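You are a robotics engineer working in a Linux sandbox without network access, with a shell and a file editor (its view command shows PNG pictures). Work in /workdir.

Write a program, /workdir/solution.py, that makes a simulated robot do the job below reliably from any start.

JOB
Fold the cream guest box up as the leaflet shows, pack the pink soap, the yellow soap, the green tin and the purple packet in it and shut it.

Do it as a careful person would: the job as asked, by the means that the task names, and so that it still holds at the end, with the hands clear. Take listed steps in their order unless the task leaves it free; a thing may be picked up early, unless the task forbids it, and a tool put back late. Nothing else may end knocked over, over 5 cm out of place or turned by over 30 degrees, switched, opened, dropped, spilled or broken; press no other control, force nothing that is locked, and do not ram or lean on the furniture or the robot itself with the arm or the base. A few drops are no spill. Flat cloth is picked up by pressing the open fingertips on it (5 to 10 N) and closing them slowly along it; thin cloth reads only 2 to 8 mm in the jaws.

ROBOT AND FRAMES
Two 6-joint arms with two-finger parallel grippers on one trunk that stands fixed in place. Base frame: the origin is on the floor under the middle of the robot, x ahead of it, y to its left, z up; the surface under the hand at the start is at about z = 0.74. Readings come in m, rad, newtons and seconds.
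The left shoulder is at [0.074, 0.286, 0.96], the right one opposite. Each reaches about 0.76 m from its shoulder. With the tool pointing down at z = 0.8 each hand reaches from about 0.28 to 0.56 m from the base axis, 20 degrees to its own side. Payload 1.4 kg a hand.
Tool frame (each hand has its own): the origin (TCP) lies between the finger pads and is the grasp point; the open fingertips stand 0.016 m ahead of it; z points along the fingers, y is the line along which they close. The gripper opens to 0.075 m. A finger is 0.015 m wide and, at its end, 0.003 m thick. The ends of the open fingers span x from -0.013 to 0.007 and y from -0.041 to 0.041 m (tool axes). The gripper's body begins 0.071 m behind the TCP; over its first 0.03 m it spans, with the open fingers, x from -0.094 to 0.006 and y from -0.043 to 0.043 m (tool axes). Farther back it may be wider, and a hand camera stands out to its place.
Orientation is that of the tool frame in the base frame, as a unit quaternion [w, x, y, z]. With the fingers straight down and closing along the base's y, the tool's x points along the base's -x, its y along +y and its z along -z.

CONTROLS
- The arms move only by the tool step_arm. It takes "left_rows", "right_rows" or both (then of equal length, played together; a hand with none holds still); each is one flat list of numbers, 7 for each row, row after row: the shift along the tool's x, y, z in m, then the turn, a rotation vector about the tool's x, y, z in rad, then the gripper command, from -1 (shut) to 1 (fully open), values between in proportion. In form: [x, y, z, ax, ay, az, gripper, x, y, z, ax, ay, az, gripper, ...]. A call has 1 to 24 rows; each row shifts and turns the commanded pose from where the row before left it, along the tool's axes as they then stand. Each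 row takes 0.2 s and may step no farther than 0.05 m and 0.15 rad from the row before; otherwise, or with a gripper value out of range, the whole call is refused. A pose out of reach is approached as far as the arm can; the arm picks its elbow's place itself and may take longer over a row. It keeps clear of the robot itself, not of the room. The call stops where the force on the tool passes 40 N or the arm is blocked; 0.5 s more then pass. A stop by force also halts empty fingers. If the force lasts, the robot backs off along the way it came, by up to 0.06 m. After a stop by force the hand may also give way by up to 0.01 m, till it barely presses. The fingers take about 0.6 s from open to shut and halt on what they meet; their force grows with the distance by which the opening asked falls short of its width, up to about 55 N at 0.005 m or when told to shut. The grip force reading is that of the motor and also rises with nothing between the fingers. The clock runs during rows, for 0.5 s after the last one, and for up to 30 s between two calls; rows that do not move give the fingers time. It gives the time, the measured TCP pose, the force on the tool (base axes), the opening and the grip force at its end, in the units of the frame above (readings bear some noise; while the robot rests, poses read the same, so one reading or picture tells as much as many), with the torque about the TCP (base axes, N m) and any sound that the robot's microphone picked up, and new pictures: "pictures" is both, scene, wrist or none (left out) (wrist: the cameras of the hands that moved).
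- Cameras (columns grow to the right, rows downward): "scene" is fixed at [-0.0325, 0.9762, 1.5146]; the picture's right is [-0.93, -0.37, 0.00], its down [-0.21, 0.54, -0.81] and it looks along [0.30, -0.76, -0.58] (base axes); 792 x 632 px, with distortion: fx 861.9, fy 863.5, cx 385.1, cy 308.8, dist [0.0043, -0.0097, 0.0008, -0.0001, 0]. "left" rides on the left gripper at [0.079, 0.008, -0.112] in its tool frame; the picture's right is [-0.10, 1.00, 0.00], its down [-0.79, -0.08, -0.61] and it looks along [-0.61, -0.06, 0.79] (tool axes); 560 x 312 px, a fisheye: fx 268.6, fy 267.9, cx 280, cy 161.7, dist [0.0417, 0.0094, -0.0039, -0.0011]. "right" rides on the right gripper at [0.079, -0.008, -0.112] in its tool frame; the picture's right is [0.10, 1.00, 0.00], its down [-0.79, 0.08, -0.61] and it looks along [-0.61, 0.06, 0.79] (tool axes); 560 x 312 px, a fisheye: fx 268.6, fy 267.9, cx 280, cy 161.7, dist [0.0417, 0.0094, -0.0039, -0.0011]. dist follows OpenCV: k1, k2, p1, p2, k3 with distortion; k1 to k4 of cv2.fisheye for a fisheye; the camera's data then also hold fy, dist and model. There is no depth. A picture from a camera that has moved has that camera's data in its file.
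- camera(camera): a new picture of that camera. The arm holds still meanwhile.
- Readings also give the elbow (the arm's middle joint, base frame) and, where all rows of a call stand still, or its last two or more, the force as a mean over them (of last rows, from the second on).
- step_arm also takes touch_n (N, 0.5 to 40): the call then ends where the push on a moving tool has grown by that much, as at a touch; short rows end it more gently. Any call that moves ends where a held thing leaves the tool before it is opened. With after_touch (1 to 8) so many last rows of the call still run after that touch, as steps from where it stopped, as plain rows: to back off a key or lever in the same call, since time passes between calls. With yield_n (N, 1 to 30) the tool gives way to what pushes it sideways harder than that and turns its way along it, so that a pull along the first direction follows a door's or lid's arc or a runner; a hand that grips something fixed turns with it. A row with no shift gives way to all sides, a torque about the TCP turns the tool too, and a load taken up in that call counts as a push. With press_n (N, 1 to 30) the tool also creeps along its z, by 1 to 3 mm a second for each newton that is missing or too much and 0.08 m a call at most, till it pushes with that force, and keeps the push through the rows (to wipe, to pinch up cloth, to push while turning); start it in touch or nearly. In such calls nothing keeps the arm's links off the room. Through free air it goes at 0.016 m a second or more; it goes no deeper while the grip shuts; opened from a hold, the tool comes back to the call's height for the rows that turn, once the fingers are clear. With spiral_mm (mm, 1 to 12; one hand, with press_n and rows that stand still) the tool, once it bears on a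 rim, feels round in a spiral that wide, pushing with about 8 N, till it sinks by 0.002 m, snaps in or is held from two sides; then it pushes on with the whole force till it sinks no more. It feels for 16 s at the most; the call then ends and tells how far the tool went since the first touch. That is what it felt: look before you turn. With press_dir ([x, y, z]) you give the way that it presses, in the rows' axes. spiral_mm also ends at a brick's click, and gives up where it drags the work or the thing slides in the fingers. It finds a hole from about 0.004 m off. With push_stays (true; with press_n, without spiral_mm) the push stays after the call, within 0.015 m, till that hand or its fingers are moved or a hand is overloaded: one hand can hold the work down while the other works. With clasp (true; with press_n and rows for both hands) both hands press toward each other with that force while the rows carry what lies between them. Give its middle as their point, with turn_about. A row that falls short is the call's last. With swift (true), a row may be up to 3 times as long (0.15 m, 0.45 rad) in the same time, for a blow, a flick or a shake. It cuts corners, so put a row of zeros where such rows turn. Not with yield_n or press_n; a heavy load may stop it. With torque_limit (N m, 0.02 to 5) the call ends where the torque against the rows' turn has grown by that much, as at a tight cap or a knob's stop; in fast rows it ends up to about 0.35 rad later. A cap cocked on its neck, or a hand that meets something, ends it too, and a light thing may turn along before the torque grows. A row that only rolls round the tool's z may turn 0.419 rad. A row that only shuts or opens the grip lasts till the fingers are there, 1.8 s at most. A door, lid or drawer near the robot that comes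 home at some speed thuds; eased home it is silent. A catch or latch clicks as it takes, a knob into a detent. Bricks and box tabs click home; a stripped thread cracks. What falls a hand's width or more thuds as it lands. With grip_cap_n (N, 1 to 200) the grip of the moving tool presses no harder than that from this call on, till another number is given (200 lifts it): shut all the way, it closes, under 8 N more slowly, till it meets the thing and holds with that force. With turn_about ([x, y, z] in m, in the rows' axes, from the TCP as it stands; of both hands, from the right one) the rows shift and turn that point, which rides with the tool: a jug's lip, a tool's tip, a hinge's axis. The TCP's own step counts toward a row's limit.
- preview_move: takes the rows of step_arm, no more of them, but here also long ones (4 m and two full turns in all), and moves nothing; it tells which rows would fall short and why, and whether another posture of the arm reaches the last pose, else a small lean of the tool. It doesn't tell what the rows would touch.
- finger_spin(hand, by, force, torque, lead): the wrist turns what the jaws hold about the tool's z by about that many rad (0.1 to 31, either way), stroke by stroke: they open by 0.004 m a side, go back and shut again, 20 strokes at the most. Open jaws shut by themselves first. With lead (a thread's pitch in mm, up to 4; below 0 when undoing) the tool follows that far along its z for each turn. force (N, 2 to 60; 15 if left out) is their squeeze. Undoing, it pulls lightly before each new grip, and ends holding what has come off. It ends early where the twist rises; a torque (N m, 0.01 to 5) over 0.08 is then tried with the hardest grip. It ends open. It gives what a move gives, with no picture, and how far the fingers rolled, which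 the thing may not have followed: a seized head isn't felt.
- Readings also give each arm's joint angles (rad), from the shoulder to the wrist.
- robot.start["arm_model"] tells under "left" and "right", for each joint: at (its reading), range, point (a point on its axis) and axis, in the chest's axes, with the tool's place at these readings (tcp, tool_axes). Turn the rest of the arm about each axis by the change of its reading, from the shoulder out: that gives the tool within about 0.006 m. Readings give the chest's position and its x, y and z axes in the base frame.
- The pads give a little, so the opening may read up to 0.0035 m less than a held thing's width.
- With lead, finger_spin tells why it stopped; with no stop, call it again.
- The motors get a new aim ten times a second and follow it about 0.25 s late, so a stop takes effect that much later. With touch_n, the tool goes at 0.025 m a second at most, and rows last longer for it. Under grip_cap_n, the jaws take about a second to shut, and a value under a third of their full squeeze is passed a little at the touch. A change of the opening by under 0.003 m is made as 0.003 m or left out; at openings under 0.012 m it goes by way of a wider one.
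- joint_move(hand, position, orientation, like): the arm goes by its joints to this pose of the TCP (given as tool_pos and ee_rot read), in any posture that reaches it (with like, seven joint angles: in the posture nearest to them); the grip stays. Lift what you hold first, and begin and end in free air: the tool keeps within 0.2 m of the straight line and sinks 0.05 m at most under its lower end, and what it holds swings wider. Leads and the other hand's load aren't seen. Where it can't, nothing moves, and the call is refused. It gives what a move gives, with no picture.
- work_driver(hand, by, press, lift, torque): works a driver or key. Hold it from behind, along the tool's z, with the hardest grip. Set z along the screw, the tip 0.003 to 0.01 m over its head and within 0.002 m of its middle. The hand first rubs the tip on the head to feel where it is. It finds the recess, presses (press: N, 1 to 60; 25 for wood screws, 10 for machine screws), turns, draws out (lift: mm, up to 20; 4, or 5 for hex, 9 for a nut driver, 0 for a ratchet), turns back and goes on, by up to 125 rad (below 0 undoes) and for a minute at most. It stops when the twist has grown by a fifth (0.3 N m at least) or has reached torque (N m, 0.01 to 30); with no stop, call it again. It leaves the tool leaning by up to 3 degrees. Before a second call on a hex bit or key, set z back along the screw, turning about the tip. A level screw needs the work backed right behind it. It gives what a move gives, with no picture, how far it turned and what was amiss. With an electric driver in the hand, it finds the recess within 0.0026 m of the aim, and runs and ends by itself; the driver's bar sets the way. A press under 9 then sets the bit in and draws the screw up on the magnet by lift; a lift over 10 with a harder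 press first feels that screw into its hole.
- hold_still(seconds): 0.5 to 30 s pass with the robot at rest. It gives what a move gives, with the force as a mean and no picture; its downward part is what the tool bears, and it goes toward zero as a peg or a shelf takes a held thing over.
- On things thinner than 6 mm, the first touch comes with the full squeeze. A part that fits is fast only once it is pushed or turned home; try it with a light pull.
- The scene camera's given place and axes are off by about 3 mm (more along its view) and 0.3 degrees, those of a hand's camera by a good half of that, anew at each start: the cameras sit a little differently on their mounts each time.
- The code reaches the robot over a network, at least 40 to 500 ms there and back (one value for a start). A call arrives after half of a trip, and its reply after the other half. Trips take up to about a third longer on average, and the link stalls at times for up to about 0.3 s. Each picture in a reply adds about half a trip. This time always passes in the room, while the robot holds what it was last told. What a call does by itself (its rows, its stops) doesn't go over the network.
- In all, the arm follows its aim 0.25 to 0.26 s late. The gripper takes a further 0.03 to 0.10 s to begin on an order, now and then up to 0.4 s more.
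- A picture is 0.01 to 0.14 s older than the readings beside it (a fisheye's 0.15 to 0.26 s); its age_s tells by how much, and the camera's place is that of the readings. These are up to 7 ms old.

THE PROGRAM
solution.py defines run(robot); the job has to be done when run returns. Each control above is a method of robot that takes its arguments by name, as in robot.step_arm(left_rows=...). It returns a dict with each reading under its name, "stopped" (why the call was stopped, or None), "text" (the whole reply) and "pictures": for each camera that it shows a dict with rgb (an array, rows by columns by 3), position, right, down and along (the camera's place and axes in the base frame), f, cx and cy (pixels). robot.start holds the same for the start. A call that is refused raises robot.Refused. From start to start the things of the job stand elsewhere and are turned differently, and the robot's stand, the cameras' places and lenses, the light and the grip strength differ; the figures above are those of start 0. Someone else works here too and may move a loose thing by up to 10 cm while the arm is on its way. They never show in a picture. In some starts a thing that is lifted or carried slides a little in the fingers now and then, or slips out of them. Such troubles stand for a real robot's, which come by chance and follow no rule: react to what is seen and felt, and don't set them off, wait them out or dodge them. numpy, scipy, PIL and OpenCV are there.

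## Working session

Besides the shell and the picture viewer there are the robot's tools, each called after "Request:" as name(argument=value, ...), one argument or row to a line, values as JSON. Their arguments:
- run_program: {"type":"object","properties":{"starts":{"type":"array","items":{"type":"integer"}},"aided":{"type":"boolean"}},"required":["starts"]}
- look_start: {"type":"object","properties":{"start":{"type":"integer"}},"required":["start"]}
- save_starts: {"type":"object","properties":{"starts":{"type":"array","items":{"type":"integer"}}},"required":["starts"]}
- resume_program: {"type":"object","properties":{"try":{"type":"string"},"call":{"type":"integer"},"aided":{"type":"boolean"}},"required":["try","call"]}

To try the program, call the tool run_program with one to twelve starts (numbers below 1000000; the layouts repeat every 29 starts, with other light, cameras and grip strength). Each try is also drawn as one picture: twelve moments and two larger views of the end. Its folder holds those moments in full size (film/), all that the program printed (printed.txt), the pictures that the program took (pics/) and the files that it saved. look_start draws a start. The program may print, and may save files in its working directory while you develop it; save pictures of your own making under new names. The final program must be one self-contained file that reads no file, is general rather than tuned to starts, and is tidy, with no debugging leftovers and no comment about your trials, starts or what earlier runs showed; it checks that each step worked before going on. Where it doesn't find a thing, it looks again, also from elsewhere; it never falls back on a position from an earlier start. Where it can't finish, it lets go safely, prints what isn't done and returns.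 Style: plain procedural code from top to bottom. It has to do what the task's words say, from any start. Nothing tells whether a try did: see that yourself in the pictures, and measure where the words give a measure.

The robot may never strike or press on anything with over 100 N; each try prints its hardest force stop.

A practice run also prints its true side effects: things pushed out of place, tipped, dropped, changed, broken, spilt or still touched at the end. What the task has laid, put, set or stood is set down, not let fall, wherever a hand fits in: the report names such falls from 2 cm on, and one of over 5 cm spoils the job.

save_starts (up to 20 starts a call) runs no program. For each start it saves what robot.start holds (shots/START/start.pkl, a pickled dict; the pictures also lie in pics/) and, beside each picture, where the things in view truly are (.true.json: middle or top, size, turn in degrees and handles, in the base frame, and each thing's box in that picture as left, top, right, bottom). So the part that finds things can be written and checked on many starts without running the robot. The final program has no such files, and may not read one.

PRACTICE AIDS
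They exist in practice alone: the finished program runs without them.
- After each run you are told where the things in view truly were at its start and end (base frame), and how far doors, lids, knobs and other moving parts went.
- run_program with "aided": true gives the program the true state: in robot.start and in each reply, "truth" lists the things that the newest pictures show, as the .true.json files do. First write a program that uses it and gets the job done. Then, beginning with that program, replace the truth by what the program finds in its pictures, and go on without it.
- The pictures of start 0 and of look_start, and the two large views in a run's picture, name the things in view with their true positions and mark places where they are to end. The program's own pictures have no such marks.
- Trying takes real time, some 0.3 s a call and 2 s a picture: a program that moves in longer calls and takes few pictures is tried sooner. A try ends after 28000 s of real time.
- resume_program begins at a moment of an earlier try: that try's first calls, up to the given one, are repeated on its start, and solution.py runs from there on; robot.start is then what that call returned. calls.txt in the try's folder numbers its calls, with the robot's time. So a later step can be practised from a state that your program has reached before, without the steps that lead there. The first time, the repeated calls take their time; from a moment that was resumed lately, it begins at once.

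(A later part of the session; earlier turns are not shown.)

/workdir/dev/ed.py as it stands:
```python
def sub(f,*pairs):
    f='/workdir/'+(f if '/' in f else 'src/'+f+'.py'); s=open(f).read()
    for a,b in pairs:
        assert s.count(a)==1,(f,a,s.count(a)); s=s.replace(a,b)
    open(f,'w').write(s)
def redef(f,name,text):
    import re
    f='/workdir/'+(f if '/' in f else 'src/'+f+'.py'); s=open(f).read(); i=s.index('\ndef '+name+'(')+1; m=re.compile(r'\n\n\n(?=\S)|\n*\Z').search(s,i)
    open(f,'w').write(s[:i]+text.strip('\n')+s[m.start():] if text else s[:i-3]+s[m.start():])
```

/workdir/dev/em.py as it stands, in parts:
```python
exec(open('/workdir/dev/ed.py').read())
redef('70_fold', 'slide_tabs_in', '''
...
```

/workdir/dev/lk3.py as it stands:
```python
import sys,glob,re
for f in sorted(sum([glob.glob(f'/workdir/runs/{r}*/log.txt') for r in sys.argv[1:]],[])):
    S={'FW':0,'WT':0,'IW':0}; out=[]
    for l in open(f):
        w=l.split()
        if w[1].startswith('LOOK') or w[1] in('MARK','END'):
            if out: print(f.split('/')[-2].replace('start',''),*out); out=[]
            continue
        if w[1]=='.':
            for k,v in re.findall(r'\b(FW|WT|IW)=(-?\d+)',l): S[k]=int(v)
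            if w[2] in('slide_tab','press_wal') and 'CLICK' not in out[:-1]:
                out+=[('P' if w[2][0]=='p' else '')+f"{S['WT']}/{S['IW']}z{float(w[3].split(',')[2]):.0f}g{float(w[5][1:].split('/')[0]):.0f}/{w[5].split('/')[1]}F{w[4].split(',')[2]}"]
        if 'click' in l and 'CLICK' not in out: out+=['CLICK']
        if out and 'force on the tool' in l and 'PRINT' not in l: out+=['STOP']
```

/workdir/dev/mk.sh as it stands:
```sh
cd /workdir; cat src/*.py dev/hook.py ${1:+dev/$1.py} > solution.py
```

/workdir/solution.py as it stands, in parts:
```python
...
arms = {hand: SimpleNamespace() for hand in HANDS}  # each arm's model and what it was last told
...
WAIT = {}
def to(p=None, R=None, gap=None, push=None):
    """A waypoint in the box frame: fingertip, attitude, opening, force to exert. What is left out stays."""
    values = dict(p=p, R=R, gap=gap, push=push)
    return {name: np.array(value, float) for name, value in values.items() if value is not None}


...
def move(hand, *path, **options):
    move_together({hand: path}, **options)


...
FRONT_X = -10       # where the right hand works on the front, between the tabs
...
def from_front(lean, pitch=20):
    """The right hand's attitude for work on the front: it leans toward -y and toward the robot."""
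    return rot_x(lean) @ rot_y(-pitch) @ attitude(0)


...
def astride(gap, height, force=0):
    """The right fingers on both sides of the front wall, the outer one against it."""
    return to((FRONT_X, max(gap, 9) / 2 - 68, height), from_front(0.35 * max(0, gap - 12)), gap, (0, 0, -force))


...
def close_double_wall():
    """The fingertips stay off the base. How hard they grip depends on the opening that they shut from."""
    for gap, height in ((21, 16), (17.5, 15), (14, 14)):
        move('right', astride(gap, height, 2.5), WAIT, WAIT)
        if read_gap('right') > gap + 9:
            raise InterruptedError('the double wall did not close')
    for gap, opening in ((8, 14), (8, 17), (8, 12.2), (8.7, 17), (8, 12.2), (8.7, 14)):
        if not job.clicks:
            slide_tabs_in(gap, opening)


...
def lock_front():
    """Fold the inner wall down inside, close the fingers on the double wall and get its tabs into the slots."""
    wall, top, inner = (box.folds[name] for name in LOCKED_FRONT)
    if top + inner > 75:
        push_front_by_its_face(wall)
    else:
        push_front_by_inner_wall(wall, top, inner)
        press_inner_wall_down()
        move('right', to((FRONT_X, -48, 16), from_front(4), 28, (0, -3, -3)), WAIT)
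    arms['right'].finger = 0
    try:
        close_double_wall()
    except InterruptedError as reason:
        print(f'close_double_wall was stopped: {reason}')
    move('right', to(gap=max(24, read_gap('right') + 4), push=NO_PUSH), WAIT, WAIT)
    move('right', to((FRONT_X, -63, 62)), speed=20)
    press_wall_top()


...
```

```bash
cd /workdir; python3 dev/lk3.py 096 | cut -c1-420; grep -c "MARK lock_front" runs/096*/log.txt; grep -h PRINT runs/096*/log.txt | grep -v "practice ends" | cut -c1-150; for d in runs/096*; do echo $d; grep "close_dou" $d/log.txt | cut -c1-110; done
```

```text
096_178 88/72z13g19/31F0 70/109z14g10/11F-1 70/109z12g14/0F-0 70/109z14g14/0F-0 70/110z14g9/10F-0 CLICK 80/100z14g9/11F14
096_180 93/64z15g19/32F-2 84/78z17g16/49F-0 82/81z16g16/16F-3 82/81z16g16/16F-1 70/110z16g9/7F-2 CLICK 81/100z12g10/7F11
096_184 92/66z16g19/45F-3 90/69z16g18/42F-1 86/74z16g18/30F-2 84/77z15g18/27F-1 70/110z15g9/10F-5 CLICK 81/99z12g9/12F16
096_187 82/82z10g17/24F-1 70/110z11g9/26F-4 78/103z6g9/26F30 CLICK 81/99z3g14/0F1
096_189 91/67z16g18/30F-2 84/77z17g17/57F-0 83/80z16g16/23F-3 83/80z17g16/23F1 72/96z17g13/56F-0 72/95z8g17/2F-1 74/95z9g17/2F-1 71/110z9g9/13F-1 CLICK 80/101z9g9/14F16
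096_217 92/66z18g18/29F-1 86/75z18g17/55F1 84/78z18g17/18F-1 84/78z18g16/17F-0 75/91z18g14/55F-1 79/88z13g17/9F-1 79/88z13g16/8F-4 70/110z13g9/39F0 70/108z15g13/0F-2 70/108z14g13/0F1 70/110z15g8/55F-1 72/95z10g18/2F-0 74/95z12g15/2F-2 70/110z11g9/7F0 78/102z9g9/8F10 CLICK 81/99z4g12/0F-0
096_227 92/67z11g20/31F-1 70/109z12g10/14F-2 CLICK 81/100z10g9/12F18
096_236 79/100z16g14/0F-0 CLICK 81/100z16g9/34F-0
096_255 93/66z15g18/35F1 86/76z16g16/56F-0 83/79z16g16/23F-1 83/79z16g16/22F-1 73/95z16g14/56F3 70/108z12g17/0F-2 70/108z17g17/0F-1 70/110z17g9/29F1 70/106z6g12/0F-2 70/106z7g12/0F-1 70/110z7g9/9F-1 CLICK 80/101z7g9/9F10
096_257 87/74z16g18/32F-2 69/111z16g9/19F-6 CLICK 81/100z14g9/19F25
runs/096_start178/log.txt:1
runs/096_start180/log.txt:1
runs/096_start184/log.txt:1
runs/096_start187/log.txt:1
runs/096_start189/log.txt:1
runs/096_start217/log.txt:1
runs/096_start227/log.txt:1
runs/096_start236/log.txt:1
runs/096_start255/log.txt:1
runs/096_start257/log.txt:1
381 PRINT overbend was stopped: the left side is not between the fingers
329 PRINT turn_up was stopped: the right side is not between the fingers
368 PRINT turn_up was stopped: the right side is not between the fingers
runs/096_start178
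672 . close_dou r:-11.3,-58.5,13.4 F-1,-3,4 g21.4/2 pin0,-0,24  FW=88 IW=59
673 . close_dou r:-11.4,-59.0,13.3 F-0,-3,4 g20.4/23 pin0,2,25  WT=96 IW=61
674 . close_dou r:-11.4,-59.1,13.2 F-1,-4,5 g19.7/41 pin0,2,25  WT=91 IW=67
runs/096_start180
741 . close_dou r:-10.3,-58.3,15.3 F-1,-1,3 g19.8/4 pin1,-0,24  IW=59
743 . close_dou r:-10.2,-58.4,15.2 F0,-2,3 g19.4/13 pin0,0,25  
744 . close_dou r:-10.3,-58.5,15.3 F-1,-4,4 g18.7/32 pin2,2,24  WT=93 IW=64
runs/096_start184
617 . close_dou r:-10.5,-58.8,14.8 F-1,-2,2 g21.5/3 pin0,1,24  IW=56
619 . close_dou r:-10.7,-59.4,14.6 F-0,-4,2 g20.0/25 pin-1,3,24  FW=89 IW=58
620 . close_dou r:-10.7,-59.7,14.7 F0,-6,5 g19.6/48 pin0,2,24  WT=96 IW=61
runs/096_start187
571 . close_dou r:-11.3,-56.8,9.9 F-1,-2,1 g21.3/5 pin-0,-1,26  IW=60
572 . close_dou r:-11.2,-57.1,10.0 F0,-3,0 g20.5/24 pin-1,2,25  WT=95 IW=62
573 . close_dou r:-11.3,-57.5,10.1 F-0,-4,2 g19.4/32 pin0,1,26  LS=89 RS=89 WT=90 IW=69
runs/096_start189
679 . close_dou r:-9.6,-58.8,16.5 F-1,-0,4 g21.2/3 pin-0,-1,24  IW=55
681 . close_dou r:-9.5,-59.8,16.6 F-2,-1,4 g18.7/12 pin-1,0,25  WT=96 IW=62
682 . close_dou r:-9.5,-59.9,16.7 F-1,-5,5 g17.6/31 pin1,1,23  WT=91 IW=67
runs/096_start217
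560 . close_dou r:-8.7,-57.6,17.5 F-1,-1,4 g21.2/3 pin0,-1,24  IW=55
561 . close_dou r:-8.8,-58.7,17.2 F-0,-1,4 g18.5/12 pin-0,-1,24  WT=96 IW=61
562 . close_dou r:-8.7,-58.8,17.3 F-0,-4,5 g18.0/30 pin-1,1,24  WT=92 IW=66
runs/096_start227
691 . close_dou r:-11.0,-56.9,11.6 F1,-2,3 g22.0/5 pin-1,0,26  lfe=90 IW=57
692 . close_dou r:-10.9,-57.4,11.5 F-0,-3,5 g21.1/21 pin-0,1,25  FW=89 IW=59
693 . close_dou r:-11.0,-57.7,11.6 F-1,-6,5 g19.8/47 pin-1,2,25  LS=90 WT=94 IW=64
runs/096_start236
718 . close_dou r:-11.1,-59.3,12.4 F-2,-1,3 g21.5/4 pin-1,-1,24  
720 . close_dou r:-11.1,-59.8,12.3 F-0,-3,6 g20.4/28 pin0,2,24  WT=94 IW=63
721 . close_dou r:-11.2,-60.1,12.0 F-1,-5,6 g18.9/49 pin0,1,23  FW=89 WT=87 IW=73
runs/096_start255
653 . close_dou r:-9.9,-59.2,15.6 F1,-1,2 g19.8/4 pin1,-0,25  IW=58
655 . close_dou r:-9.8,-59.6,15.5 F-1,-2,3 g18.9/12 pin0,-1,22  IW=60
656 . close_dou r:-9.8,-59.7,15.5 F-1,-5,4 g18.1/35 pin-0,0,24  WT=93 IW=64
runs/096_start257
736 . close_dou r:-10.2,-58.7,15.4 F0,-1,2 g20.1/7 pin1,-0,21 box2,-0,0 WT=96 IW=60
737 . close_dou r:-10.3,-59.0,15.5 F0,-3,2 g19.5/23 pin0,0,22 box2,-0,0 IW=62
738 . close_dou r:-10.2,-59.1,15.3 F-1,-4,4 g18.2/51 pin0,2,22 box2,-0,0 WT=89 IW=71
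```

```bash
cd /workdir && export OMP_NUM_THREADS=1 OPENBLAS_NUM_THREADS=1 && cp -r src src_096 && python3 - <<'E'
exec(open('dev/ed.py').read())
sub('70_fold',("""    for gap, height in ((21, 16), (17.5, 15), (14, 14)):
        move('right', astride(gap, height, 2.5), WAIT, WAIT)
""","""    for gap, force in ((24, 2), (19, 0), (14, 0)):
        move('right', astride(gap, 11, force), WAIT, WAIT)
"""),("to((FRONT_X, -48, 16), from_front(4), 28, (0, -3, -3))","to((FRONT_X, -45, 14), from_front(4), 28, (0, -2, -3))"),
('''"""The fingertips stay off the base. How''','''"""The fingertips stay just off the base. How'''))
E
cat > dev/x11.py <<'E'
def fold_back_wall(): raise ValueError('practice ends here')
_slide = slide_tabs_in; N = [0]
def slide_tabs_in(gap, opening):
    N[0] += 1
    if N[0] == 1:
        move('right', astride(arms['right'].gap, 18), WAIT, speed=5)
        move('right', astride(gap, 18), *[WAIT] * 5)
    if N[0] > 6: _slide(gap, opening)
E
sh dev/mk.sh x11; python3 -c "import ast;ast.parse(open('solution.py').read())"
```

```text
(no output)
```

Request:
run_program(
  starts=[257,255,236,180,189,217,245,263],
  aided=true,
)

```text
start 257: the program ran to its end; ended at 957 s after 567 calls; force stops 0; side effects: none; picture: runs/097_start257/film.png
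truly, at the start (base frame, m): cream guest box middle [0.477, 0.159, 0.741], turned -62.0 degrees; pink soap middle [0.549, -0.231, 0.756], turned 69.0 degrees; cream guest box inside top [0.479, 0.16, 0.743], turned -62.0 degrees; yellow soap middle [0.58, -0.152, 0.756], turned 69.0 degrees; green tin middle [0.478, -0.203, 0.755], turned 69.0 degrees; purple packet middle [0.509, -0.125, 0.756], turned 69.0 degrees; cream guest box inner wall middle [0.361, 0.096, 0.741], turned to 0.0 degrees (shut 90.0, open 0.0); cream guest box left front ear middle [0.35, 0.21, 0.741], turned to -0.0 degrees (shut 90.0, open 0.0); cream guest box wall top middle [0.381, 0.107, 0.741], turned to -0.0 degrees (shut 90.0, open 0.0); cream guest box front wall middle [0.401, 0.118, 0.741], turned to -0.0 degrees (shut 90.0, open 0.0); cream guest box left side middle [0.427, 0.252, 0.741], turned to 0.0 degrees (shut 90.0, open 0.0); cream guest box right front ear middle [0.451, 0.024, 0.741], turned to -0.0 degrees (shut 90.0, open 0.0); muddy handkerchief middle [0.147, -0.632, 0.761], its own corners [[0.267, -0.552, 0.761], [0.074, -0.512, 0.761], [0.033, -0.707, 0.761], [0.226, -0.747, 0.761]], 100% lying open; cream guest box right side middle [0.528, 0.065, 0.741], turned to 0.0 degrees (shut 90.0, open 0.0); cream guest box left back ear middle [0.502, 0.292, 0.741], turned to 0.0 degrees (shut 90.0, open 0.0); cream guest box back wall middle [0.553, 0.2, 0.741], turned to -0.0 degrees (shut 90.0, open 0.0)
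truly, at the end (base frame, m): cream guest box middle [0.369, 0.143, 0.741], turned 3.0 degrees; pink soap middle [0.549, -0.231, 0.756], turned 69.0 degrees; cream guest box inside top [0.369, 0.145, 0.743], turned 3.0 degrees; yellow soap middle [0.58, -0.152, 0.756], turned 69.0 degrees; green tin middle [0.478, -0.203, 0.755], turned 69.0 degrees; purple packet middle [0.509, -0.125, 0.756], turned 69.0 degrees; cream guest box lid flap middle [0.356, 0.386, 0.742], turned to 0.0 degrees (shut 90.0, open 0.0); cream guest box left lid wing middle [0.264, 0.307, 0.742], turned to 0.0 degrees (shut 90.0, open 0.0); cream guest box lid middle [0.36, 0.31, 0.742], turned to -0.0 degrees (shut 90.0, open 0.0); cream guest box right lid wing middle [0.456, 0.318, 0.742], turned to 0.0 degrees (shut 90.0, open 0.0); cream guest box left back ear middle [0.301, 0.204, 0.761], turned to 86.9 degrees (shut 90.0, open 0.0); cream guest box back wall middle [0.364, 0.229, 0.742], turned to 0.0 degrees (shut 90.0, open 0.0); cherry wood tray middle [0.529, -0.178, 0.746], turned 69.0 degrees; cream guest box right back ear middle [0.43, 0.211, 0.761], turned to 87.0 degrees (shut 90.0, open 0.0); cream guest box left side middle [0.282, 0.138, 0.761], turned to 88.7 degrees (shut 90.0, open 0.0); cream guest box right side middle [0.456, 0.148, 0.761], turned to 88.7 degrees (shut 90.0, open 0.0)
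truly, parts that move: cream guest box inner wall turns from 90 (shut) to 0 (open) degrees: 0 at the start, -1.5 to 110.5 on the way, 92.9 at the end; cream guest box left front ear turns from 90 (shut) to 0 (open) degrees: -0 at the start, -17.5 to 146.9 on the way, 89.5 at the end; cream guest box wall top turns from 90 (shut) to 0 (open) degrees: -0 at the start, -0.2 to 98.2 on the way, 86 at the end; cream guest box front wall turns from 90 (shut) to 0 (open) degrees: -0 at the start, -3.9 to 90.2 on the way, 89.2 at the end; cream guest box left side turns from 90 (shut) to 0 (open) degrees: 0 at the start, 0 to 144 on the way, 88.7 at the end; cream guest box right front ear turns from 90 (shut) to 0 (open) degrees: -0 at the start, -27.8 to 147.1 on the way, 89.5 at the end; cream guest box right side turns from 90 (shut) to 0 (open) degrees: 0 at the start, -0.1 to 148 on the way, 88.7 at the end; cream guest box left back ear turns from 90 (shut) to 0 (open) degrees: 0 at the start, -18 to 146.3 on the way, 86.9 at the end

start 255: the program ran to its end; ended at 725 s after 397 calls; force stops 2, the hardest at 40 N; side effects: none; picture: runs/097_start255/film.png
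truly, at the start (base frame, m): cream guest box middle [0.406, 0.219, 0.741], turned -28.0 degrees; pink soap middle [0.348, -0.244, 0.756], turned 89.0 degrees; cream guest box inside top [0.407, 0.221, 0.743], turned -28.0 degrees; yellow soap middle [0.349, -0.16, 0.756], turned 89.0 degrees; green tin middle [0.272, -0.243, 0.755], turned 89.0 degrees; purple packet middle [0.273, -0.159, 0.756], turned 89.0 degrees; cream guest box inner wall middle [0.344, 0.103, 0.741], turned to 0.0 degrees (shut 90.0, open 0.0); cream guest box wall top middle [0.355, 0.123, 0.741], turned to -0.0 degrees (shut 90.0, open 0.0); cherry wood tray middle [0.31, -0.201, 0.746], turned 89.0 degrees; cream guest box front wall middle [0.365, 0.143, 0.741], turned to -0.0 degrees (shut 90.0, open 0.0); cream guest box left front ear middle [0.271, 0.192, 0.741], turned to -0.0 degrees (shut 90.0, open 0.0); cream guest box left side middle [0.312, 0.269, 0.741], turned to 0.0 degrees (shut 90.0, open 0.0); cream guest box right front ear middle [0.458, 0.092, 0.741], turned to -0.0 degrees (shut 90.0, open 0.0); cream guest box right side middle [0.5, 0.169, 0.741], turned to 0.0 degrees (shut 90.0, open 0.0); cream guest box back wall middle [0.446, 0.295, 0.741], turned to -0.0 degrees (shut 90.0, open 0.0); cream guest box left back ear middle [0.353, 0.344, 0.741], turned to 0.0 degrees (shut 90.0, open 0.0)
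truly, at the end (base frame, m): cream guest box middle [0.374, 0.144, 0.741], turned 1.0 degrees; pink soap middle [0.348, -0.244, 0.756], turned 89.0 degrees; cream guest box inside top [0.374, 0.146, 0.743], turned 1.0 degrees; yellow soap middle [0.349, -0.16, 0.756], turned 89.0 degrees; green tin middle [0.272, -0.243, 0.755], turned 89.0 degrees; purple packet middle [0.273, -0.159, 0.756], turned 89.0 degrees; cherry wood tray middle [0.31, -0.201, 0.746], turned 89.0 degrees; cream guest box lid flap middle [0.372, 0.388, 0.741], turned to 0.0 degrees (shut 90.0, open 0.0); cream guest box left lid wing middle [0.276, 0.313, 0.742], turned to 0.0 degrees (shut 90.0, open 0.0); cream guest box lid middle [0.372, 0.312, 0.742], turned to -0.0 degrees (shut 90.0, open 0.0); cream guest box left back ear middle [0.309, 0.208, 0.761], turned to 87.2 degrees (shut 90.0, open 0.0); cream guest box back wall middle [0.373, 0.231, 0.742], turned to 0.0 degrees (shut 90.0, open 0.0); cream guest box right lid wing middle [0.469, 0.315, 0.742], turned to 0.2 degrees (shut 90.0, open 0.0); cream guest box right back ear middle [0.438, 0.209, 0.761], turned to 87.4 degrees (shut 90.0, open 0.0); cream guest box left side middle [0.287, 0.144, 0.761], turned to 88.7 degrees (shut 90.0, open 0.0); cream guest box right side middle [0.461, 0.145, 0.761], turned to 88.7 degrees (shut 90.0, open 0.0)
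truly, parts that move: cream guest box inner wall turns from 90 (shut) to 0 (open) degrees: 0 at the start, -0.1 to 109.8 on the way, 93.5 at the end; cream guest box wall top turns from 90 (shut) to 0 (open) degrees: -0 at the start, -0.1 to 98 on the way, 85.4 at the end; cream guest box front wall turns from 90 (shut) to 0 (open) degrees: -0 at the start, -1.5 to 90.2 on the way, 89.2 at the end; cream guest box left front ear turns from 90 (shut) to 0 (open) degrees: -0 at the start, -14.4 to 147 on the way, 89.5 at the end; cream guest box left side turns from 90 (shut) to 0 (open) degrees: 0 at the start, 0 to 143 on the way, 88.7 at the end; cream guest box right front ear turns from 90 (shut) to 0 (open) degrees: -0 at the start, -18.1 to 146.7 on the way, 89.5 at the end; cream guest box right side turns from 90 (shut) to 0 (open) degrees: 0 at the start, 0 to 144.2 on the way, 88.7 at the end; cream guest box back wall turns from 90 (shut) to 0 (open) degrees: -0 at the start, -0.2 to 0.4 on the way, 0 at the end

start 236: the program ran to its end; ended at 799 s after 441 calls; force stops 0; side effects: none; picture: runs/097_start236/film.png
truly, at the start (base frame, m): cream guest box middle [0.478, 0.199, 0.741], turned -18.0 degrees; pink soap middle [0.398, -0.18, 0.756], turned 12.0 degrees; cream guest box inside top [0.479, 0.201, 0.743], turned -18.0 degrees; yellow soap middle [0.48, -0.163, 0.756], turned 12.0 degrees; green tin middle [0.383, -0.105, 0.755], turned 12.0 degrees; purple packet middle [0.465, -0.088, 0.756], turned 12.0 degrees; cherry wood tray middle [0.432, -0.134, 0.746], turned 12.0 degrees; cream guest box left front ear middle [0.351, 0.148, 0.741], turned to -0.0 degrees (shut 90.0, open 0.0); cream guest box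 left side middle [0.377, 0.232, 0.741], turned to 0.0 degrees (shut 90.0, open 0.0); cream guest box wall top middle [0.445, 0.095, 0.741], turned to -0.0 degrees (shut 90.0, open 0.0); cream guest box inner wall middle [0.438, 0.074, 0.741], turned to 0.0 degrees (shut 90.0, open 0.0); cream guest box front wall middle [0.452, 0.117, 0.741], turned to -0.0 degrees (shut 90.0, open 0.0); cream guest box left back ear middle [0.404, 0.313, 0.741], turned to 0.0 degrees (shut 90.0, open 0.0); cream guest box back wall middle [0.505, 0.281, 0.741], turned to -0.0 degrees (shut 90.0, open 0.0); cream guest box right front ear middle [0.552, 0.083, 0.741], turned to -0.0 degrees (shut 90.0, open 0.0); cream guest box right side middle [0.58, 0.166, 0.741], turned to 0.0 degrees (shut 90.0, open 0.0)
truly, at the end (base frame, m): cream guest box middle [0.382, 0.151, 0.741], turned 2.0 degrees; pink soap middle [0.398, -0.18, 0.756], turned 12.0 degrees; cream guest box inside top [0.382, 0.153, 0.743], turned 2.0 degrees; yellow soap middle [0.48, -0.163, 0.756], turned 12.0 degrees; green tin middle [0.383, -0.105, 0.755], turned 12.0 degrees; purple packet middle [0.465, -0.088, 0.756], turned 12.0 degrees; cream guest box lid flap middle [0.374, 0.395, 0.741], turned to 0.0 degrees (shut 90.0, open 0.0); cream guest box left lid wing middle [0.28, 0.318, 0.742], turned to 0.0 degrees (shut 90.0, open 0.0); cream guest box lid middle [0.376, 0.319, 0.742], turned to -0.0 degrees (shut 90.0, open 0.0); cherry wood tray middle [0.432, -0.134, 0.746], turned 12.0 degrees; cream guest box left back ear middle [0.315, 0.213, 0.761], turned to 87.2 degrees (shut 90.0, open 0.0); cream guest box right lid wing middle [0.473, 0.324, 0.742], turned to 0.2 degrees (shut 90.0, open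 0.0); cream guest box back wall middle [0.379, 0.238, 0.742], turned to 0.0 degrees (shut 90.0, open 0.0); cream guest box right back ear middle [0.444, 0.218, 0.761], turned to 87.2 degrees (shut 90.0, open 0.0); cream guest box left side middle [0.295, 0.149, 0.761], turned to 88.4 degrees (shut 90.0, open 0.0); cream guest box wall top middle [0.384, 0.088, 0.781], turned to 81.1 degrees (shut 90.0, open 0.0)
truly, parts that move: cream guest box left front ear turns from 90 (shut) to 0 (open) degrees: -0 at the start, -17.2 to 146.5 on the way, 89.5 at the end; cream guest box left side turns from 90 (shut) to 0 (open) degrees: 0 at the start, 0 to 143.9 on the way, 88.4 at the end; cream guest box wall top turns from 90 (shut) to 0 (open) degrees: -0 at the start, -0.2 to 98.1 on the way, 81.1 at the end; cream guest box inner wall turns from 90 (shut) to 0 (open) degrees: 0 at the start, -3.8 to 110 on the way, 97.7 at the end; cream guest box front wall turns from 90 (shut) to 0 (open) degrees: -0 at the start, -1.1 to 90.3 on the way, 89.3 at the end; cream guest box left back ear turns from 90 (shut) to 0 (open) degrees: 0 at the start, -17.6 to 146.7 on the way, 87.2 at the end; cream guest box back wall turns from 90 (shut) to 0 (open) degrees: -0 at the start, -0.3 to 0.8 on the way, 0 at the end; cream guest box right front ear turns from 90 (shut) to 0 (open) degrees: -0 at the start, -21 to 146.5 on the way, 89.5 at the end

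start 180: the program ran to its end; ended at 860 s after 435 calls; force stops 0; side effects: none; picture: runs/097_start180/film.png
truly, at the start (base frame, m): cream guest box middle [0.41, 0.105, 0.741], turned 7.0 degrees; pink soap middle [0.299, -0.165, 0.756], turned -81.0 degrees; cream guest box inside top [0.409, 0.107, 0.743], turned 7.0 degrees; yellow soap middle [0.313, -0.248, 0.756], turned -81.0 degrees; green tin middle [0.374, -0.153, 0.755], turned -81.0 degrees; purple packet middle [0.388, -0.236, 0.756], turned -81.0 degrees; cream guest box left side middle [0.304, 0.093, 0.741], turned to 0.0 degrees (shut 90.0, open 0.0); cream guest box left front ear middle [0.315, 0.006, 0.741], turned to -0.0 degrees (shut 90.0, open 0.0); cherry wood tray middle [0.343, -0.2, 0.746], turned -81.0 degrees; cream guest box left back ear middle [0.294, 0.178, 0.741], turned to 0.0 degrees (shut 90.0, open 0.0); cream guest box front wall middle [0.42, 0.02, 0.741], turned to -0.0 degrees (shut 90.0, open 0.0); cream guest box wall top middle [0.422, -0.003, 0.741], turned to -0.0 degrees (shut 90.0, open 0.0); cream guest box inner wall middle [0.425, -0.025, 0.741], turned to 0.0 degrees (shut 90.0, open 0.0); cream guest box back wall middle [0.399, 0.191, 0.741], turned to -0.0 degrees (shut 90.0, open 0.0); cream guest box left lid wing middle [0.294, 0.262, 0.741], turned to 0.0 degrees (shut 90.0, open 0.0); cream guest box lid middle [0.39, 0.271, 0.741], turned to 0.0 degrees (shut 90.0, open 0.0)
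truly, at the end (base frame, m): cream guest box middle [0.368, 0.149, 0.741], turned 1.0 degrees; pink soap middle [0.299, -0.165, 0.756], turned -81.0 degrees; cream guest box inside top [0.368, 0.151, 0.743], turned 1.0 degrees; yellow soap middle [0.313, -0.248, 0.756], turned -81.0 degrees; green tin middle [0.374, -0.153, 0.755], turned -81.0 degrees; purple packet middle [0.388, -0.236, 0.756], turned -81.0 degrees; cherry wood tray middle [0.343, -0.2, 0.746], turned -81.0 degrees; cream guest box lid flap middle [0.364, 0.393, 0.741], turned to 0.0 degrees (shut 90.0, open 0.0); cream guest box left lid wing middle [0.269, 0.317, 0.742], turned to 0.0 degrees (shut 90.0, open 0.0); cream guest box lid middle [0.365, 0.316, 0.742], turned to -0.0 degrees (shut 90.0, open 0.0); cream guest box left back ear middle [0.302, 0.213, 0.761], turned to 86.1 degrees (shut 90.0, open 0.0); cream guest box right lid wing middle [0.462, 0.32, 0.742], turned to 0.4 degrees (shut 90.0, open 0.0); cream guest box back wall middle [0.367, 0.235, 0.742], turned to 0.0 degrees (shut 90.0, open 0.0); cream guest box right back ear middle [0.432, 0.214, 0.761], turned to 87.1 degrees (shut 90.0, open 0.0); cream guest box left side middle [0.281, 0.148, 0.761], turned to 88.6 degrees (shut 90.0, open 0.0); cream guest box right side middle [0.455, 0.15, 0.761], turned to 88.6 degrees (shut 90.0, open 0.0)
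truly, parts that move: cream guest box left side turns from 90 (shut) to 0 (open) degrees: 0 at the start, 0 to 141.1 on the way, 88.6 at the end; cream guest box left front ear turns from 90 (shut) to 0 (open) degrees: -0 at the start, -10.4 to 146.6 on the way, 89.5 at the end; cream guest box left back ear turns from 90 (shut) to 0 (open) degrees: 0 at the start, -10.7 to 146.3 on the way, 86.1 at the end; cream guest box front wall turns from 90 (shut) to 0 (open) degrees: -0 at the start, -2.1 to 90 on the way, 89.2 at the end; cream guest box wall top turns from 90 (shut) to 0 (open) degrees: -0 at the start, -0.2 to 98.1 on the way, 84.5 at the end; cream guest box inner wall turns from 90 (shut) to 0 (open) degrees: 0 at the start, -1 to 110.1 on the way, 94.4 at the end; cream guest box back wall turns from 90 (shut) to 0 (open) degrees: -0 at the start, -0.2 to 0.6 on the way, 0 at the end; cream guest box left lid wing turns from 90 (shut) to 0 (open) degrees: 0 at the start, 0 to 0 on the way, 0 at the end

start 189: the program ran to its end; ended at 767 s after 400 calls; force stops 1, the hardest at 40 N; side effects: none; picture: runs/097_start189/film.png
truly, at the start (base frame, m): cream guest box middle [0.442, 0.07, 0.741], turned 33.0 degrees; pink soap middle [0.506, -0.255, 0.756], turned 87.0 degrees; cream guest box inside top [0.441, 0.071, 0.743], turned 33.0 degrees; yellow soap middle [0.51, -0.171, 0.756], turned 87.0 degrees; green tin middle [0.43, -0.251, 0.755], turned 87.0 degrees; purple packet middle [0.434, -0.167, 0.756], turned 87.0 degrees; cherry wood tray middle [0.47, -0.211, 0.746], turned 87.0 degrees; cream guest box left back ear middle [0.307, 0.085, 0.741], turned to 0.0 degrees (shut 90.0, open 0.0); cream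 guest box left side middle [0.352, 0.012, 0.741], turned to 0.0 degrees (shut 90.0, open 0.0); cream guest box left lid wing middle [0.269, 0.161, 0.741], turned to 0.0 degrees (shut 90.0, open 0.0); cream guest box left front ear middle [0.399, -0.061, 0.741], turned to -0.0 degrees (shut 90.0, open 0.0); cream guest box back wall middle [0.395, 0.142, 0.741], turned to -0.0 degrees (shut 90.0, open 0.0); cream guest box lid middle [0.352, 0.211, 0.741], turned to 0.0 degrees (shut 90.0, open 0.0); cream guest box front wall middle [0.488, -0.003, 0.741], turned to -0.0 degrees (shut 90.0, open 0.0); cream guest box wall top middle [0.5, -0.023, 0.741], turned to -0.0 degrees (shut 90.0, open 0.0); cream guest box inner wall middle [0.513, -0.041, 0.741], turned to 0.0 degrees (shut 90.0, open 0.0)
truly, at the end (base frame, m): cream guest box middle [0.37, 0.151, 0.742], turned 2.0 degrees; pink soap middle [0.506, -0.255, 0.756], turned 87.0 degrees; cream guest box inside top [0.37, 0.152, 0.743], turned 2.0 degrees; yellow soap middle [0.51, -0.171, 0.756], turned 87.0 degrees; green tin middle [0.43, -0.251, 0.755], turned 87.0 degrees; purple packet middle [0.434, -0.167, 0.756], turned 87.0 degrees; cream guest box lid flap middle [0.363, 0.394, 0.741], turned to 0.0 degrees (shut 90.0, open 0.0); cream guest box left lid wing middle [0.269, 0.318, 0.742], turned to 0.0 degrees (shut 90.0, open 0.0); cream guest box lid middle [0.365, 0.318, 0.742], turned to -0.0 degrees (shut 90.0, open 0.0); cherry wood tray middle [0.47, -0.211, 0.746], turned 87.0 degrees; cream guest box left back ear middle [0.304, 0.213, 0.761], turned to 87.2 degrees (shut 90.0, open 0.0); cream guest box right lid wing middle [0.462, 0.323, 0.742], turned to 0.3 degrees (shut 90.0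, open 0.0); cream guest box back wall middle [0.368, 0.237, 0.742], turned to 0.0 degrees (shut 90.0, open 0.0); cream guest box right back ear middle [0.433, 0.216, 0.761], turned to 87.3 degrees (shut 90.0, open 0.0); cream guest box left side middle [0.283, 0.148, 0.761], turned to 88.7 degrees (shut 90.0, open 0.0); cream guest box right side middle [0.457, 0.153, 0.761], turned to 88.7 degrees (shut 90.0, open 0.0)
truly, parts that move: cream guest box left back ear turns from 90 (shut) to 0 (open) degrees: 0 at the start, -15 to 146.5 on the way, 87.2 at the end; cream guest box left side turns from 90 (shut) to 0 (open) degrees: 0 at the start, 0 to 143.1 on the way, 88.7 at the end; cream guest box left lid wing turns from 90 (shut) to 0 (open) degrees: 0 at the start, 0 to 0 on the way, 0 at the end; cream guest box left front ear turns from 90 (shut) to 0 (open) degrees: -0 at the start, -14.6 to 146.8 on the way, 89.5 at the end; cream guest box back wall turns from 90 (shut) to 0 (open) degrees: -0 at the start, -0.2 to 0.7 on the way, 0 at the end; cream guest box lid turns from 90 (shut) to 0 (open) degrees: 0 at the start, 0 to 0.2 on the way, -0 at the end; cream guest box front wall turns from 90 (shut) to 0 (open) degrees: -0 at the start, -1.5 to 90.4 on the way, 89.2 at the end; cream guest box wall top turns from 90 (shut) to 0 (open) degrees: -0 at the start, -0.1 to 98.4 on the way, 86.7 at the end

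start 217: the program ran to its end; ended at 633 s after 387 calls; force stops 0; side effects: none; picture: runs/097_start217/film.png
truly, at the start (base frame, m): cream guest box middle [0.366, 0.147, 0.741], turned 31.0 degrees; pink soap middle [0.307, -0.222, 0.756], turned 52.0 degrees; cream guest box inside top [0.365, 0.148, 0.743], turned 31.0 degrees; yellow soap middle [0.359, -0.156, 0.756], turned 52.0 degrees; green tin middle [0.248, -0.175, 0.755], turned 52.0 degrees; purple packet middle [0.3, -0.109, 0.756], turned 52.0 degrees; cherry wood tray middle [0.303, -0.166, 0.746], turned 52.0 degrees; cream guest box left side middle [0.275, 0.092, 0.741], turned to 0.0 degrees (shut 90.0, open 0.0); cream guest box left front ear middle [0.321, 0.017, 0.741], turned to -0.0 degrees (shut 90.0, open 0.0); cream guest box left back ear middle [0.231, 0.165, 0.741], turned to 0.0 degrees (shut 90.0, open 0.0); cream guest box front wall middle [0.411, 0.073, 0.741], turned to -0.0 degrees (shut 90.0, open 0.0); cream guest box back wall middle [0.322, 0.221, 0.741], turned to -0.0 degrees (shut 90.0, open 0.0); cream guest box wall top middle [0.423, 0.053, 0.741], turned to -0.0 degrees (shut 90.0, open 0.0); cream guest box inner wall middle [0.434, 0.034, 0.741], turned to 0.0 degrees (shut 90.0, open 0.0); cream guest box left lid wing middle [0.196, 0.242, 0.741], turned to 0.0 degrees (shut 90.0, open 0.0); cream guest box lid middle [0.28, 0.29, 0.741], turned to 0.0 degrees (shut 90.0, open 0.0)
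truly, at the end (base frame, m): cream guest box middle [0.378, 0.148, 0.741], turned 1.0 degrees; pink soap middle [0.307, -0.222, 0.756], turned 52.0 degrees; cream guest box inside top [0.378, 0.15, 0.743], turned 1.0 degrees; yellow soap middle [0.359, -0.156, 0.756], turned 52.0 degrees; green tin middle [0.248, -0.175, 0.755], turned 52.0 degrees; purple packet middle [0.3, -0.109, 0.756], turned 52.0 degrees; cherry wood tray middle [0.303, -0.166, 0.746], turned 52.0 degrees; cream guest box lid flap middle [0.372, 0.392, 0.742], turned to 0.0 degrees (shut 90.0, open 0.0); cream guest box left lid wing middle [0.277, 0.316, 0.742], turned to 0.0 degrees (shut 90.0, open 0.0); cream guest box lid middle [0.374, 0.316, 0.742], turned to -0.0 degrees (shut 90.0, open 0.0); cream guest box left back ear middle [0.311, 0.211, 0.761], turned to 86.7 degrees (shut 90.0, open 0.0); cream guest box right lid wing middle [0.47, 0.32, 0.742], turned to 0.3 degrees (shut 90.0, open 0.0); cream guest box back wall middle [0.376, 0.235, 0.742], turned to 0.0 degrees (shut 90.0, open 0.0); cream guest box right back ear middle [0.441, 0.214, 0.761], turned to 86.5 degrees (shut 90.0, open 0.0); cream guest box left side middle [0.291, 0.146, 0.761], turned to 88.6 degrees (shut 90.0, open 0.0); cream guest box right side middle [0.465, 0.15, 0.761], turned to 88.6 degrees (shut 90.0, open 0.0)
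truly, parts that move: cream guest box left side turns from 90 (shut) to 0 (open) degrees: 0 at the start, 0 to 143.5 on the way, 88.6 at the end; cream guest box left front ear turns from 90 (shut) to 0 (open) degrees: -0 at the start, -16.3 to 146.4 on the way, 89.5 at the end; cream guest box left back ear turns from 90 (shut) to 0 (open) degrees: 0 at the start, -16.7 to 146.6 on the way, 86.7 at the end; cream guest box front wall turns from 90 (shut) to 0 (open) degrees: -0 at the start, -3.7 to 90.1 on the way, 89.2 at the end; cream guest box back wall turns from 90 (shut) to 0 (open) degrees: -0 at the start, -0.2 to 1.3 on the way, 0 at the end; cream guest box wall top turns from 90 (shut) to 0 (open) degrees: -0 at the start, -0.1 to 98.2 on the way, 84.4 at the end; cream guest box inner wall turns from 90 (shut) to 0 (open) degrees: 0 at the start, -0.2 to 110.5 on the way, 94.5 at the end; cream guest box left lid wing turns from 90 (shut) to 0 (open) degrees: 0 at the start, 0 to 0 on the way, 0 at the end

start 245: the program ran to its end; ended at 701 s after 407 calls; force stops 0; side effects: none; picture: runs/097_start245/film.png
truly, at the start (base frame, m): cream guest box middle [0.391, 0.182, 0.741], turned -30.0 degrees; pink soap middle [0.397, -0.226, 0.756], turned 19.0 degrees; cream guest box inside top [0.391, 0.184, 0.743], turned -30.0 degrees; yellow soap middle [0.476, -0.199, 0.756], turned 19.0 degrees; green tin middle [0.372, -0.154, 0.755], turned 19.0 degrees; purple packet middle [0.451, -0.127, 0.756], turned 19.0 degrees; cream guest box inner wall middle [0.324, 0.069, 0.741], turned to 0.0 degrees (shut 90.0, open 0.0); cream guest box wall top middle [0.335, 0.088, 0.741], turned to -0.0 degrees (shut 90.0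, open 0.0); cream guest box left front ear middle [0.255, 0.16, 0.741], turned to -0.0 degrees (shut 90.0, open 0.0); cream guest box front wall middle [0.347, 0.108, 0.741], turned to -0.0 degrees (shut 90.0, open 0.0); cream guest box left side middle [0.299, 0.236, 0.741], turned to 0.0 degrees (shut 90.0, open 0.0); damp guest towel middle [0.402, -0.672, 0.775], its own corners [[0.493, -0.641, 0.763], [0.394, -0.586, 0.763], [0.244, -0.764, 0.763], [0.499, -0.778, 0.764]], 49% lying open; cream guest box right front ear middle [0.438, 0.053, 0.741], turned to -0.0 degrees (shut 90.0, open 0.0); muddy handkerchief middle [0.047, -0.632, 0.761], its own corners [[0.167, -0.552, 0.761], [-0.026, -0.512, 0.761], [-0.067, -0.707, 0.761], [0.126, -0.747, 0.761]], 100% lying open; cream guest box right side middle [0.482, 0.129, 0.741], turned to 0.0 degrees (shut 90.0, open 0.0); cream guest box left back ear middle [0.342, 0.31, 0.741], turned to 0.0 degrees (shut 90.0, open 0.0)
truly, at the end (base frame, m): cream guest box middle [0.377, 0.146, 0.741], turned 2.0 degrees; pink soap middle [0.397, -0.226, 0.756], turned 19.0 degrees; cream guest box inside top [0.377, 0.148, 0.743], turned 2.0 degrees; yellow soap middle [0.476, -0.199, 0.756], turned 19.0 degrees; green tin middle [0.372, -0.154, 0.755], turned 19.0 degrees; purple packet middle [0.451, -0.127, 0.756], turned 19.0 degrees; cream guest box lid flap middle [0.37, 0.39, 0.742], turned to 0.0 degrees (shut 90.0, open 0.0); cream guest box left lid wing middle [0.276, 0.313, 0.742], turned to 0.0 degrees (shut 90.0, open 0.0); cream guest box lid middle [0.372, 0.313, 0.742], turned to -0.1 degrees (shut 90.0, open 0.0); cherry wood tray middle [0.424, -0.177, 0.746], turned 19.0 degrees; cream guest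 box left back ear middle [0.311, 0.208, 0.761], turned to 87.1 degrees (shut 90.0, open 0.0); cream guest box right lid wing middle [0.469, 0.319, 0.742], turned to 0.2 degrees (shut 90.0, open 0.0); cream guest box back wall middle [0.375, 0.232, 0.742], turned to 0.1 degrees (shut 90.0, open 0.0); cream guest box right back ear middle [0.44, 0.212, 0.761], turned to 87.0 degrees (shut 90.0, open 0.0); cream guest box left side middle [0.29, 0.143, 0.761], turned to 88.7 degrees (shut 90.0, open 0.0); cream guest box right side middle [0.464, 0.149, 0.761], turned to 88.7 degrees (shut 90.0, open 0.0)
truly, parts that move: cream guest box inner wall turns from 90 (shut) to 0 (open) degrees: 0 at the start, -4.2 to 110.1 on the way, 92.5 at the end; cream guest box wall top turns from 90 (shut) to 0 (open) degrees: -0 at the start, -0.2 to 98.3 on the way, 86.5 at the end; cream guest box left front ear turns from 90 (shut) to 0 (open) degrees: -0 at the start, -10.3 to 147.4 on the way, 89.5 at the end; cream guest box front wall turns from 90 (shut) to 0 (open) degrees: -0 at the start, -1.9 to 90.4 on the way, 89.2 at the end; cream guest box left side turns from 90 (shut) to 0 (open) degrees: 0 at the start, 0 to 141.1 on the way, 88.7 at the end; cream guest box right front ear turns from 90 (shut) to 0 (open) degrees: -0 at the start, -21.7 to 146.8 on the way, 89.5 at the end; cream guest box right side turns from 90 (shut) to 0 (open) degrees: 0 at the start, 0 to 145.6 on the way, 88.7 at the end; cream guest box left back ear turns from 90 (shut) to 0 (open) degrees: 0 at the start, -10.6 to 146.4 on the way, 87.1 at the end

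start 263: the program ran to its end; ended at 910 s after 428 calls; force stops 0; side effects: none; picture: runs/097_start263/film.png
truly, at the start (base frame, m): cream guest box middle [0.524, 0.194, 0.741], turned -13.0 degrees; pink soap middle [0.401, -0.181, 0.756], turned -3.0 degrees; cream guest box inside top [0.525, 0.195, 0.743], turned -13.0 degrees; yellow soap middle [0.485, -0.185, 0.756], turned -3.0 degrees; green tin middle [0.404, -0.106, 0.755], turned -3.0 degrees; purple packet middle [0.488, -0.109, 0.756], turned -3.0 degrees; cream guest box left front ear middle [0.402, 0.131, 0.741], turned to -0.0 degrees (shut 90.0, open 0.0); muddy handkerchief middle [0.147, -0.582, 0.761], its own corners [[0.267, -0.502, 0.761], [0.074, -0.462, 0.761], [0.033, -0.657, 0.761], [0.226, -0.697, 0.761]], 100% lying open; cream guest box left side middle [0.421, 0.217, 0.741], turned to 0.0 degrees (shut 90.0, open 0.0); cream guest box inner wall middle [0.496, 0.065, 0.741], turned to 0.0 degrees (shut 90.0, open 0.0); cream guest box wall top middle [0.501, 0.087, 0.741], turned to -0.0 degrees (shut 90.0, open 0.0); cream guest box front wall middle [0.506, 0.109, 0.741], turned to -0.0 degrees (shut 90.0, open 0.0); cherry wood tray middle [0.444, -0.145, 0.746], turned -3.0 degrees; damp guest towel middle [0.502, -0.622, 0.775], its own corners [[0.593, -0.591, 0.763], [0.494, -0.536, 0.763], [0.344, -0.714, 0.763], [0.599, -0.728, 0.764]], 49% lying open; cream guest box left back ear middle [0.44, 0.3, 0.741], turned to 0.0 degrees (shut 90.0, open 0.0); cream guest box right front ear middle [0.609, 0.085, 0.741], turned to -0.0 degrees (shut 90.0, open 0.0)
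truly, at the end (base frame, m): cream guest box middle [0.374, 0.148, 0.741], turned 0.0 degrees; pink soap middle [0.401, -0.181, 0.756], turned -3.0 degrees; cream guest box inside top [0.374, 0.149, 0.743], turned 0.0 degrees; yellow soap middle [0.485, -0.185, 0.756], turned -3.0 degrees; green tin middle [0.404, -0.106, 0.755], turned -3.0 degrees; purple packet middle [0.488, -0.109, 0.756], turned -3.0 degrees; cream guest box lid flap middle [0.375, 0.392, 0.741], turned to 0.0 degrees (shut 90.0, open 0.0); cream guest box left lid wing middle [0.278, 0.318, 0.742], turned to 0.0 degrees (shut 90.0, open 0.0); cream guest box lid middle [0.375, 0.315, 0.742], turned to -0.0 degrees (shut 90.0, open 0.0); cherry wood tray middle [0.444, -0.145, 0.746], turned -3.0 degrees; cream guest box left back ear middle [0.309, 0.212, 0.761], turned to 86.9 degrees (shut 90.0, open 0.0); cream guest box back wall middle [0.374, 0.234, 0.742], turned to 0.0 degrees (shut 90.0, open 0.0); cream guest box right lid wing middle [0.471, 0.317, 0.742], turned to 0.1 degrees (shut 90.0, open 0.0); cream guest box right back ear middle [0.439, 0.212, 0.761], turned to 86.9 degrees (shut 90.0, open 0.0); cream guest box left side middle [0.287, 0.148, 0.761], turned to 88.5 degrees (shut 90.0, open 0.0); cream guest box right side middle [0.461, 0.147, 0.761], turned to 88.5 degrees (shut 90.0, open 0.0)
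truly, parts that move: cream guest box left front ear turns from 90 (shut) to 0 (open) degrees: -0 at the start, -13.9 to 147 on the way, 89.5 at the end; cream guest box left side turns from 90 (shut) to 0 (open) degrees: 0 at the start, 0 to 142.8 on the way, 88.5 at the end; cream guest box inner wall turns from 90 (shut) to 0 (open) degrees: 0 at the start, -3.7 to 110.8 on the way, 95.6 at the end; cream guest box wall top turns from 90 (shut) to 0 (open) degrees: -0 at the start, -0.1 to 98.1 on the way, 83.3 at the end; cream guest box front wall turns from 90 (shut) to 0 (open) degrees: -0 at the start, -1.6 to 90.1 on the way, 89.3 at the end; cream guest box left back ear turns from 90 (shut) to 0 (open) degrees: 0 at the start, -14.3 to 146.2 on the way, 86.9 at the end; cream guest box right front ear turns from 90 (shut) to 0 (open) degrees: -0 at the start, -27.8 to 146.8 on the way, 89.5 at the end; cream guest box left lid wing turns from 90 (shut) to 0 (open) degrees: 0 at the start, 0 to 0 on the way, 0 at the end
```

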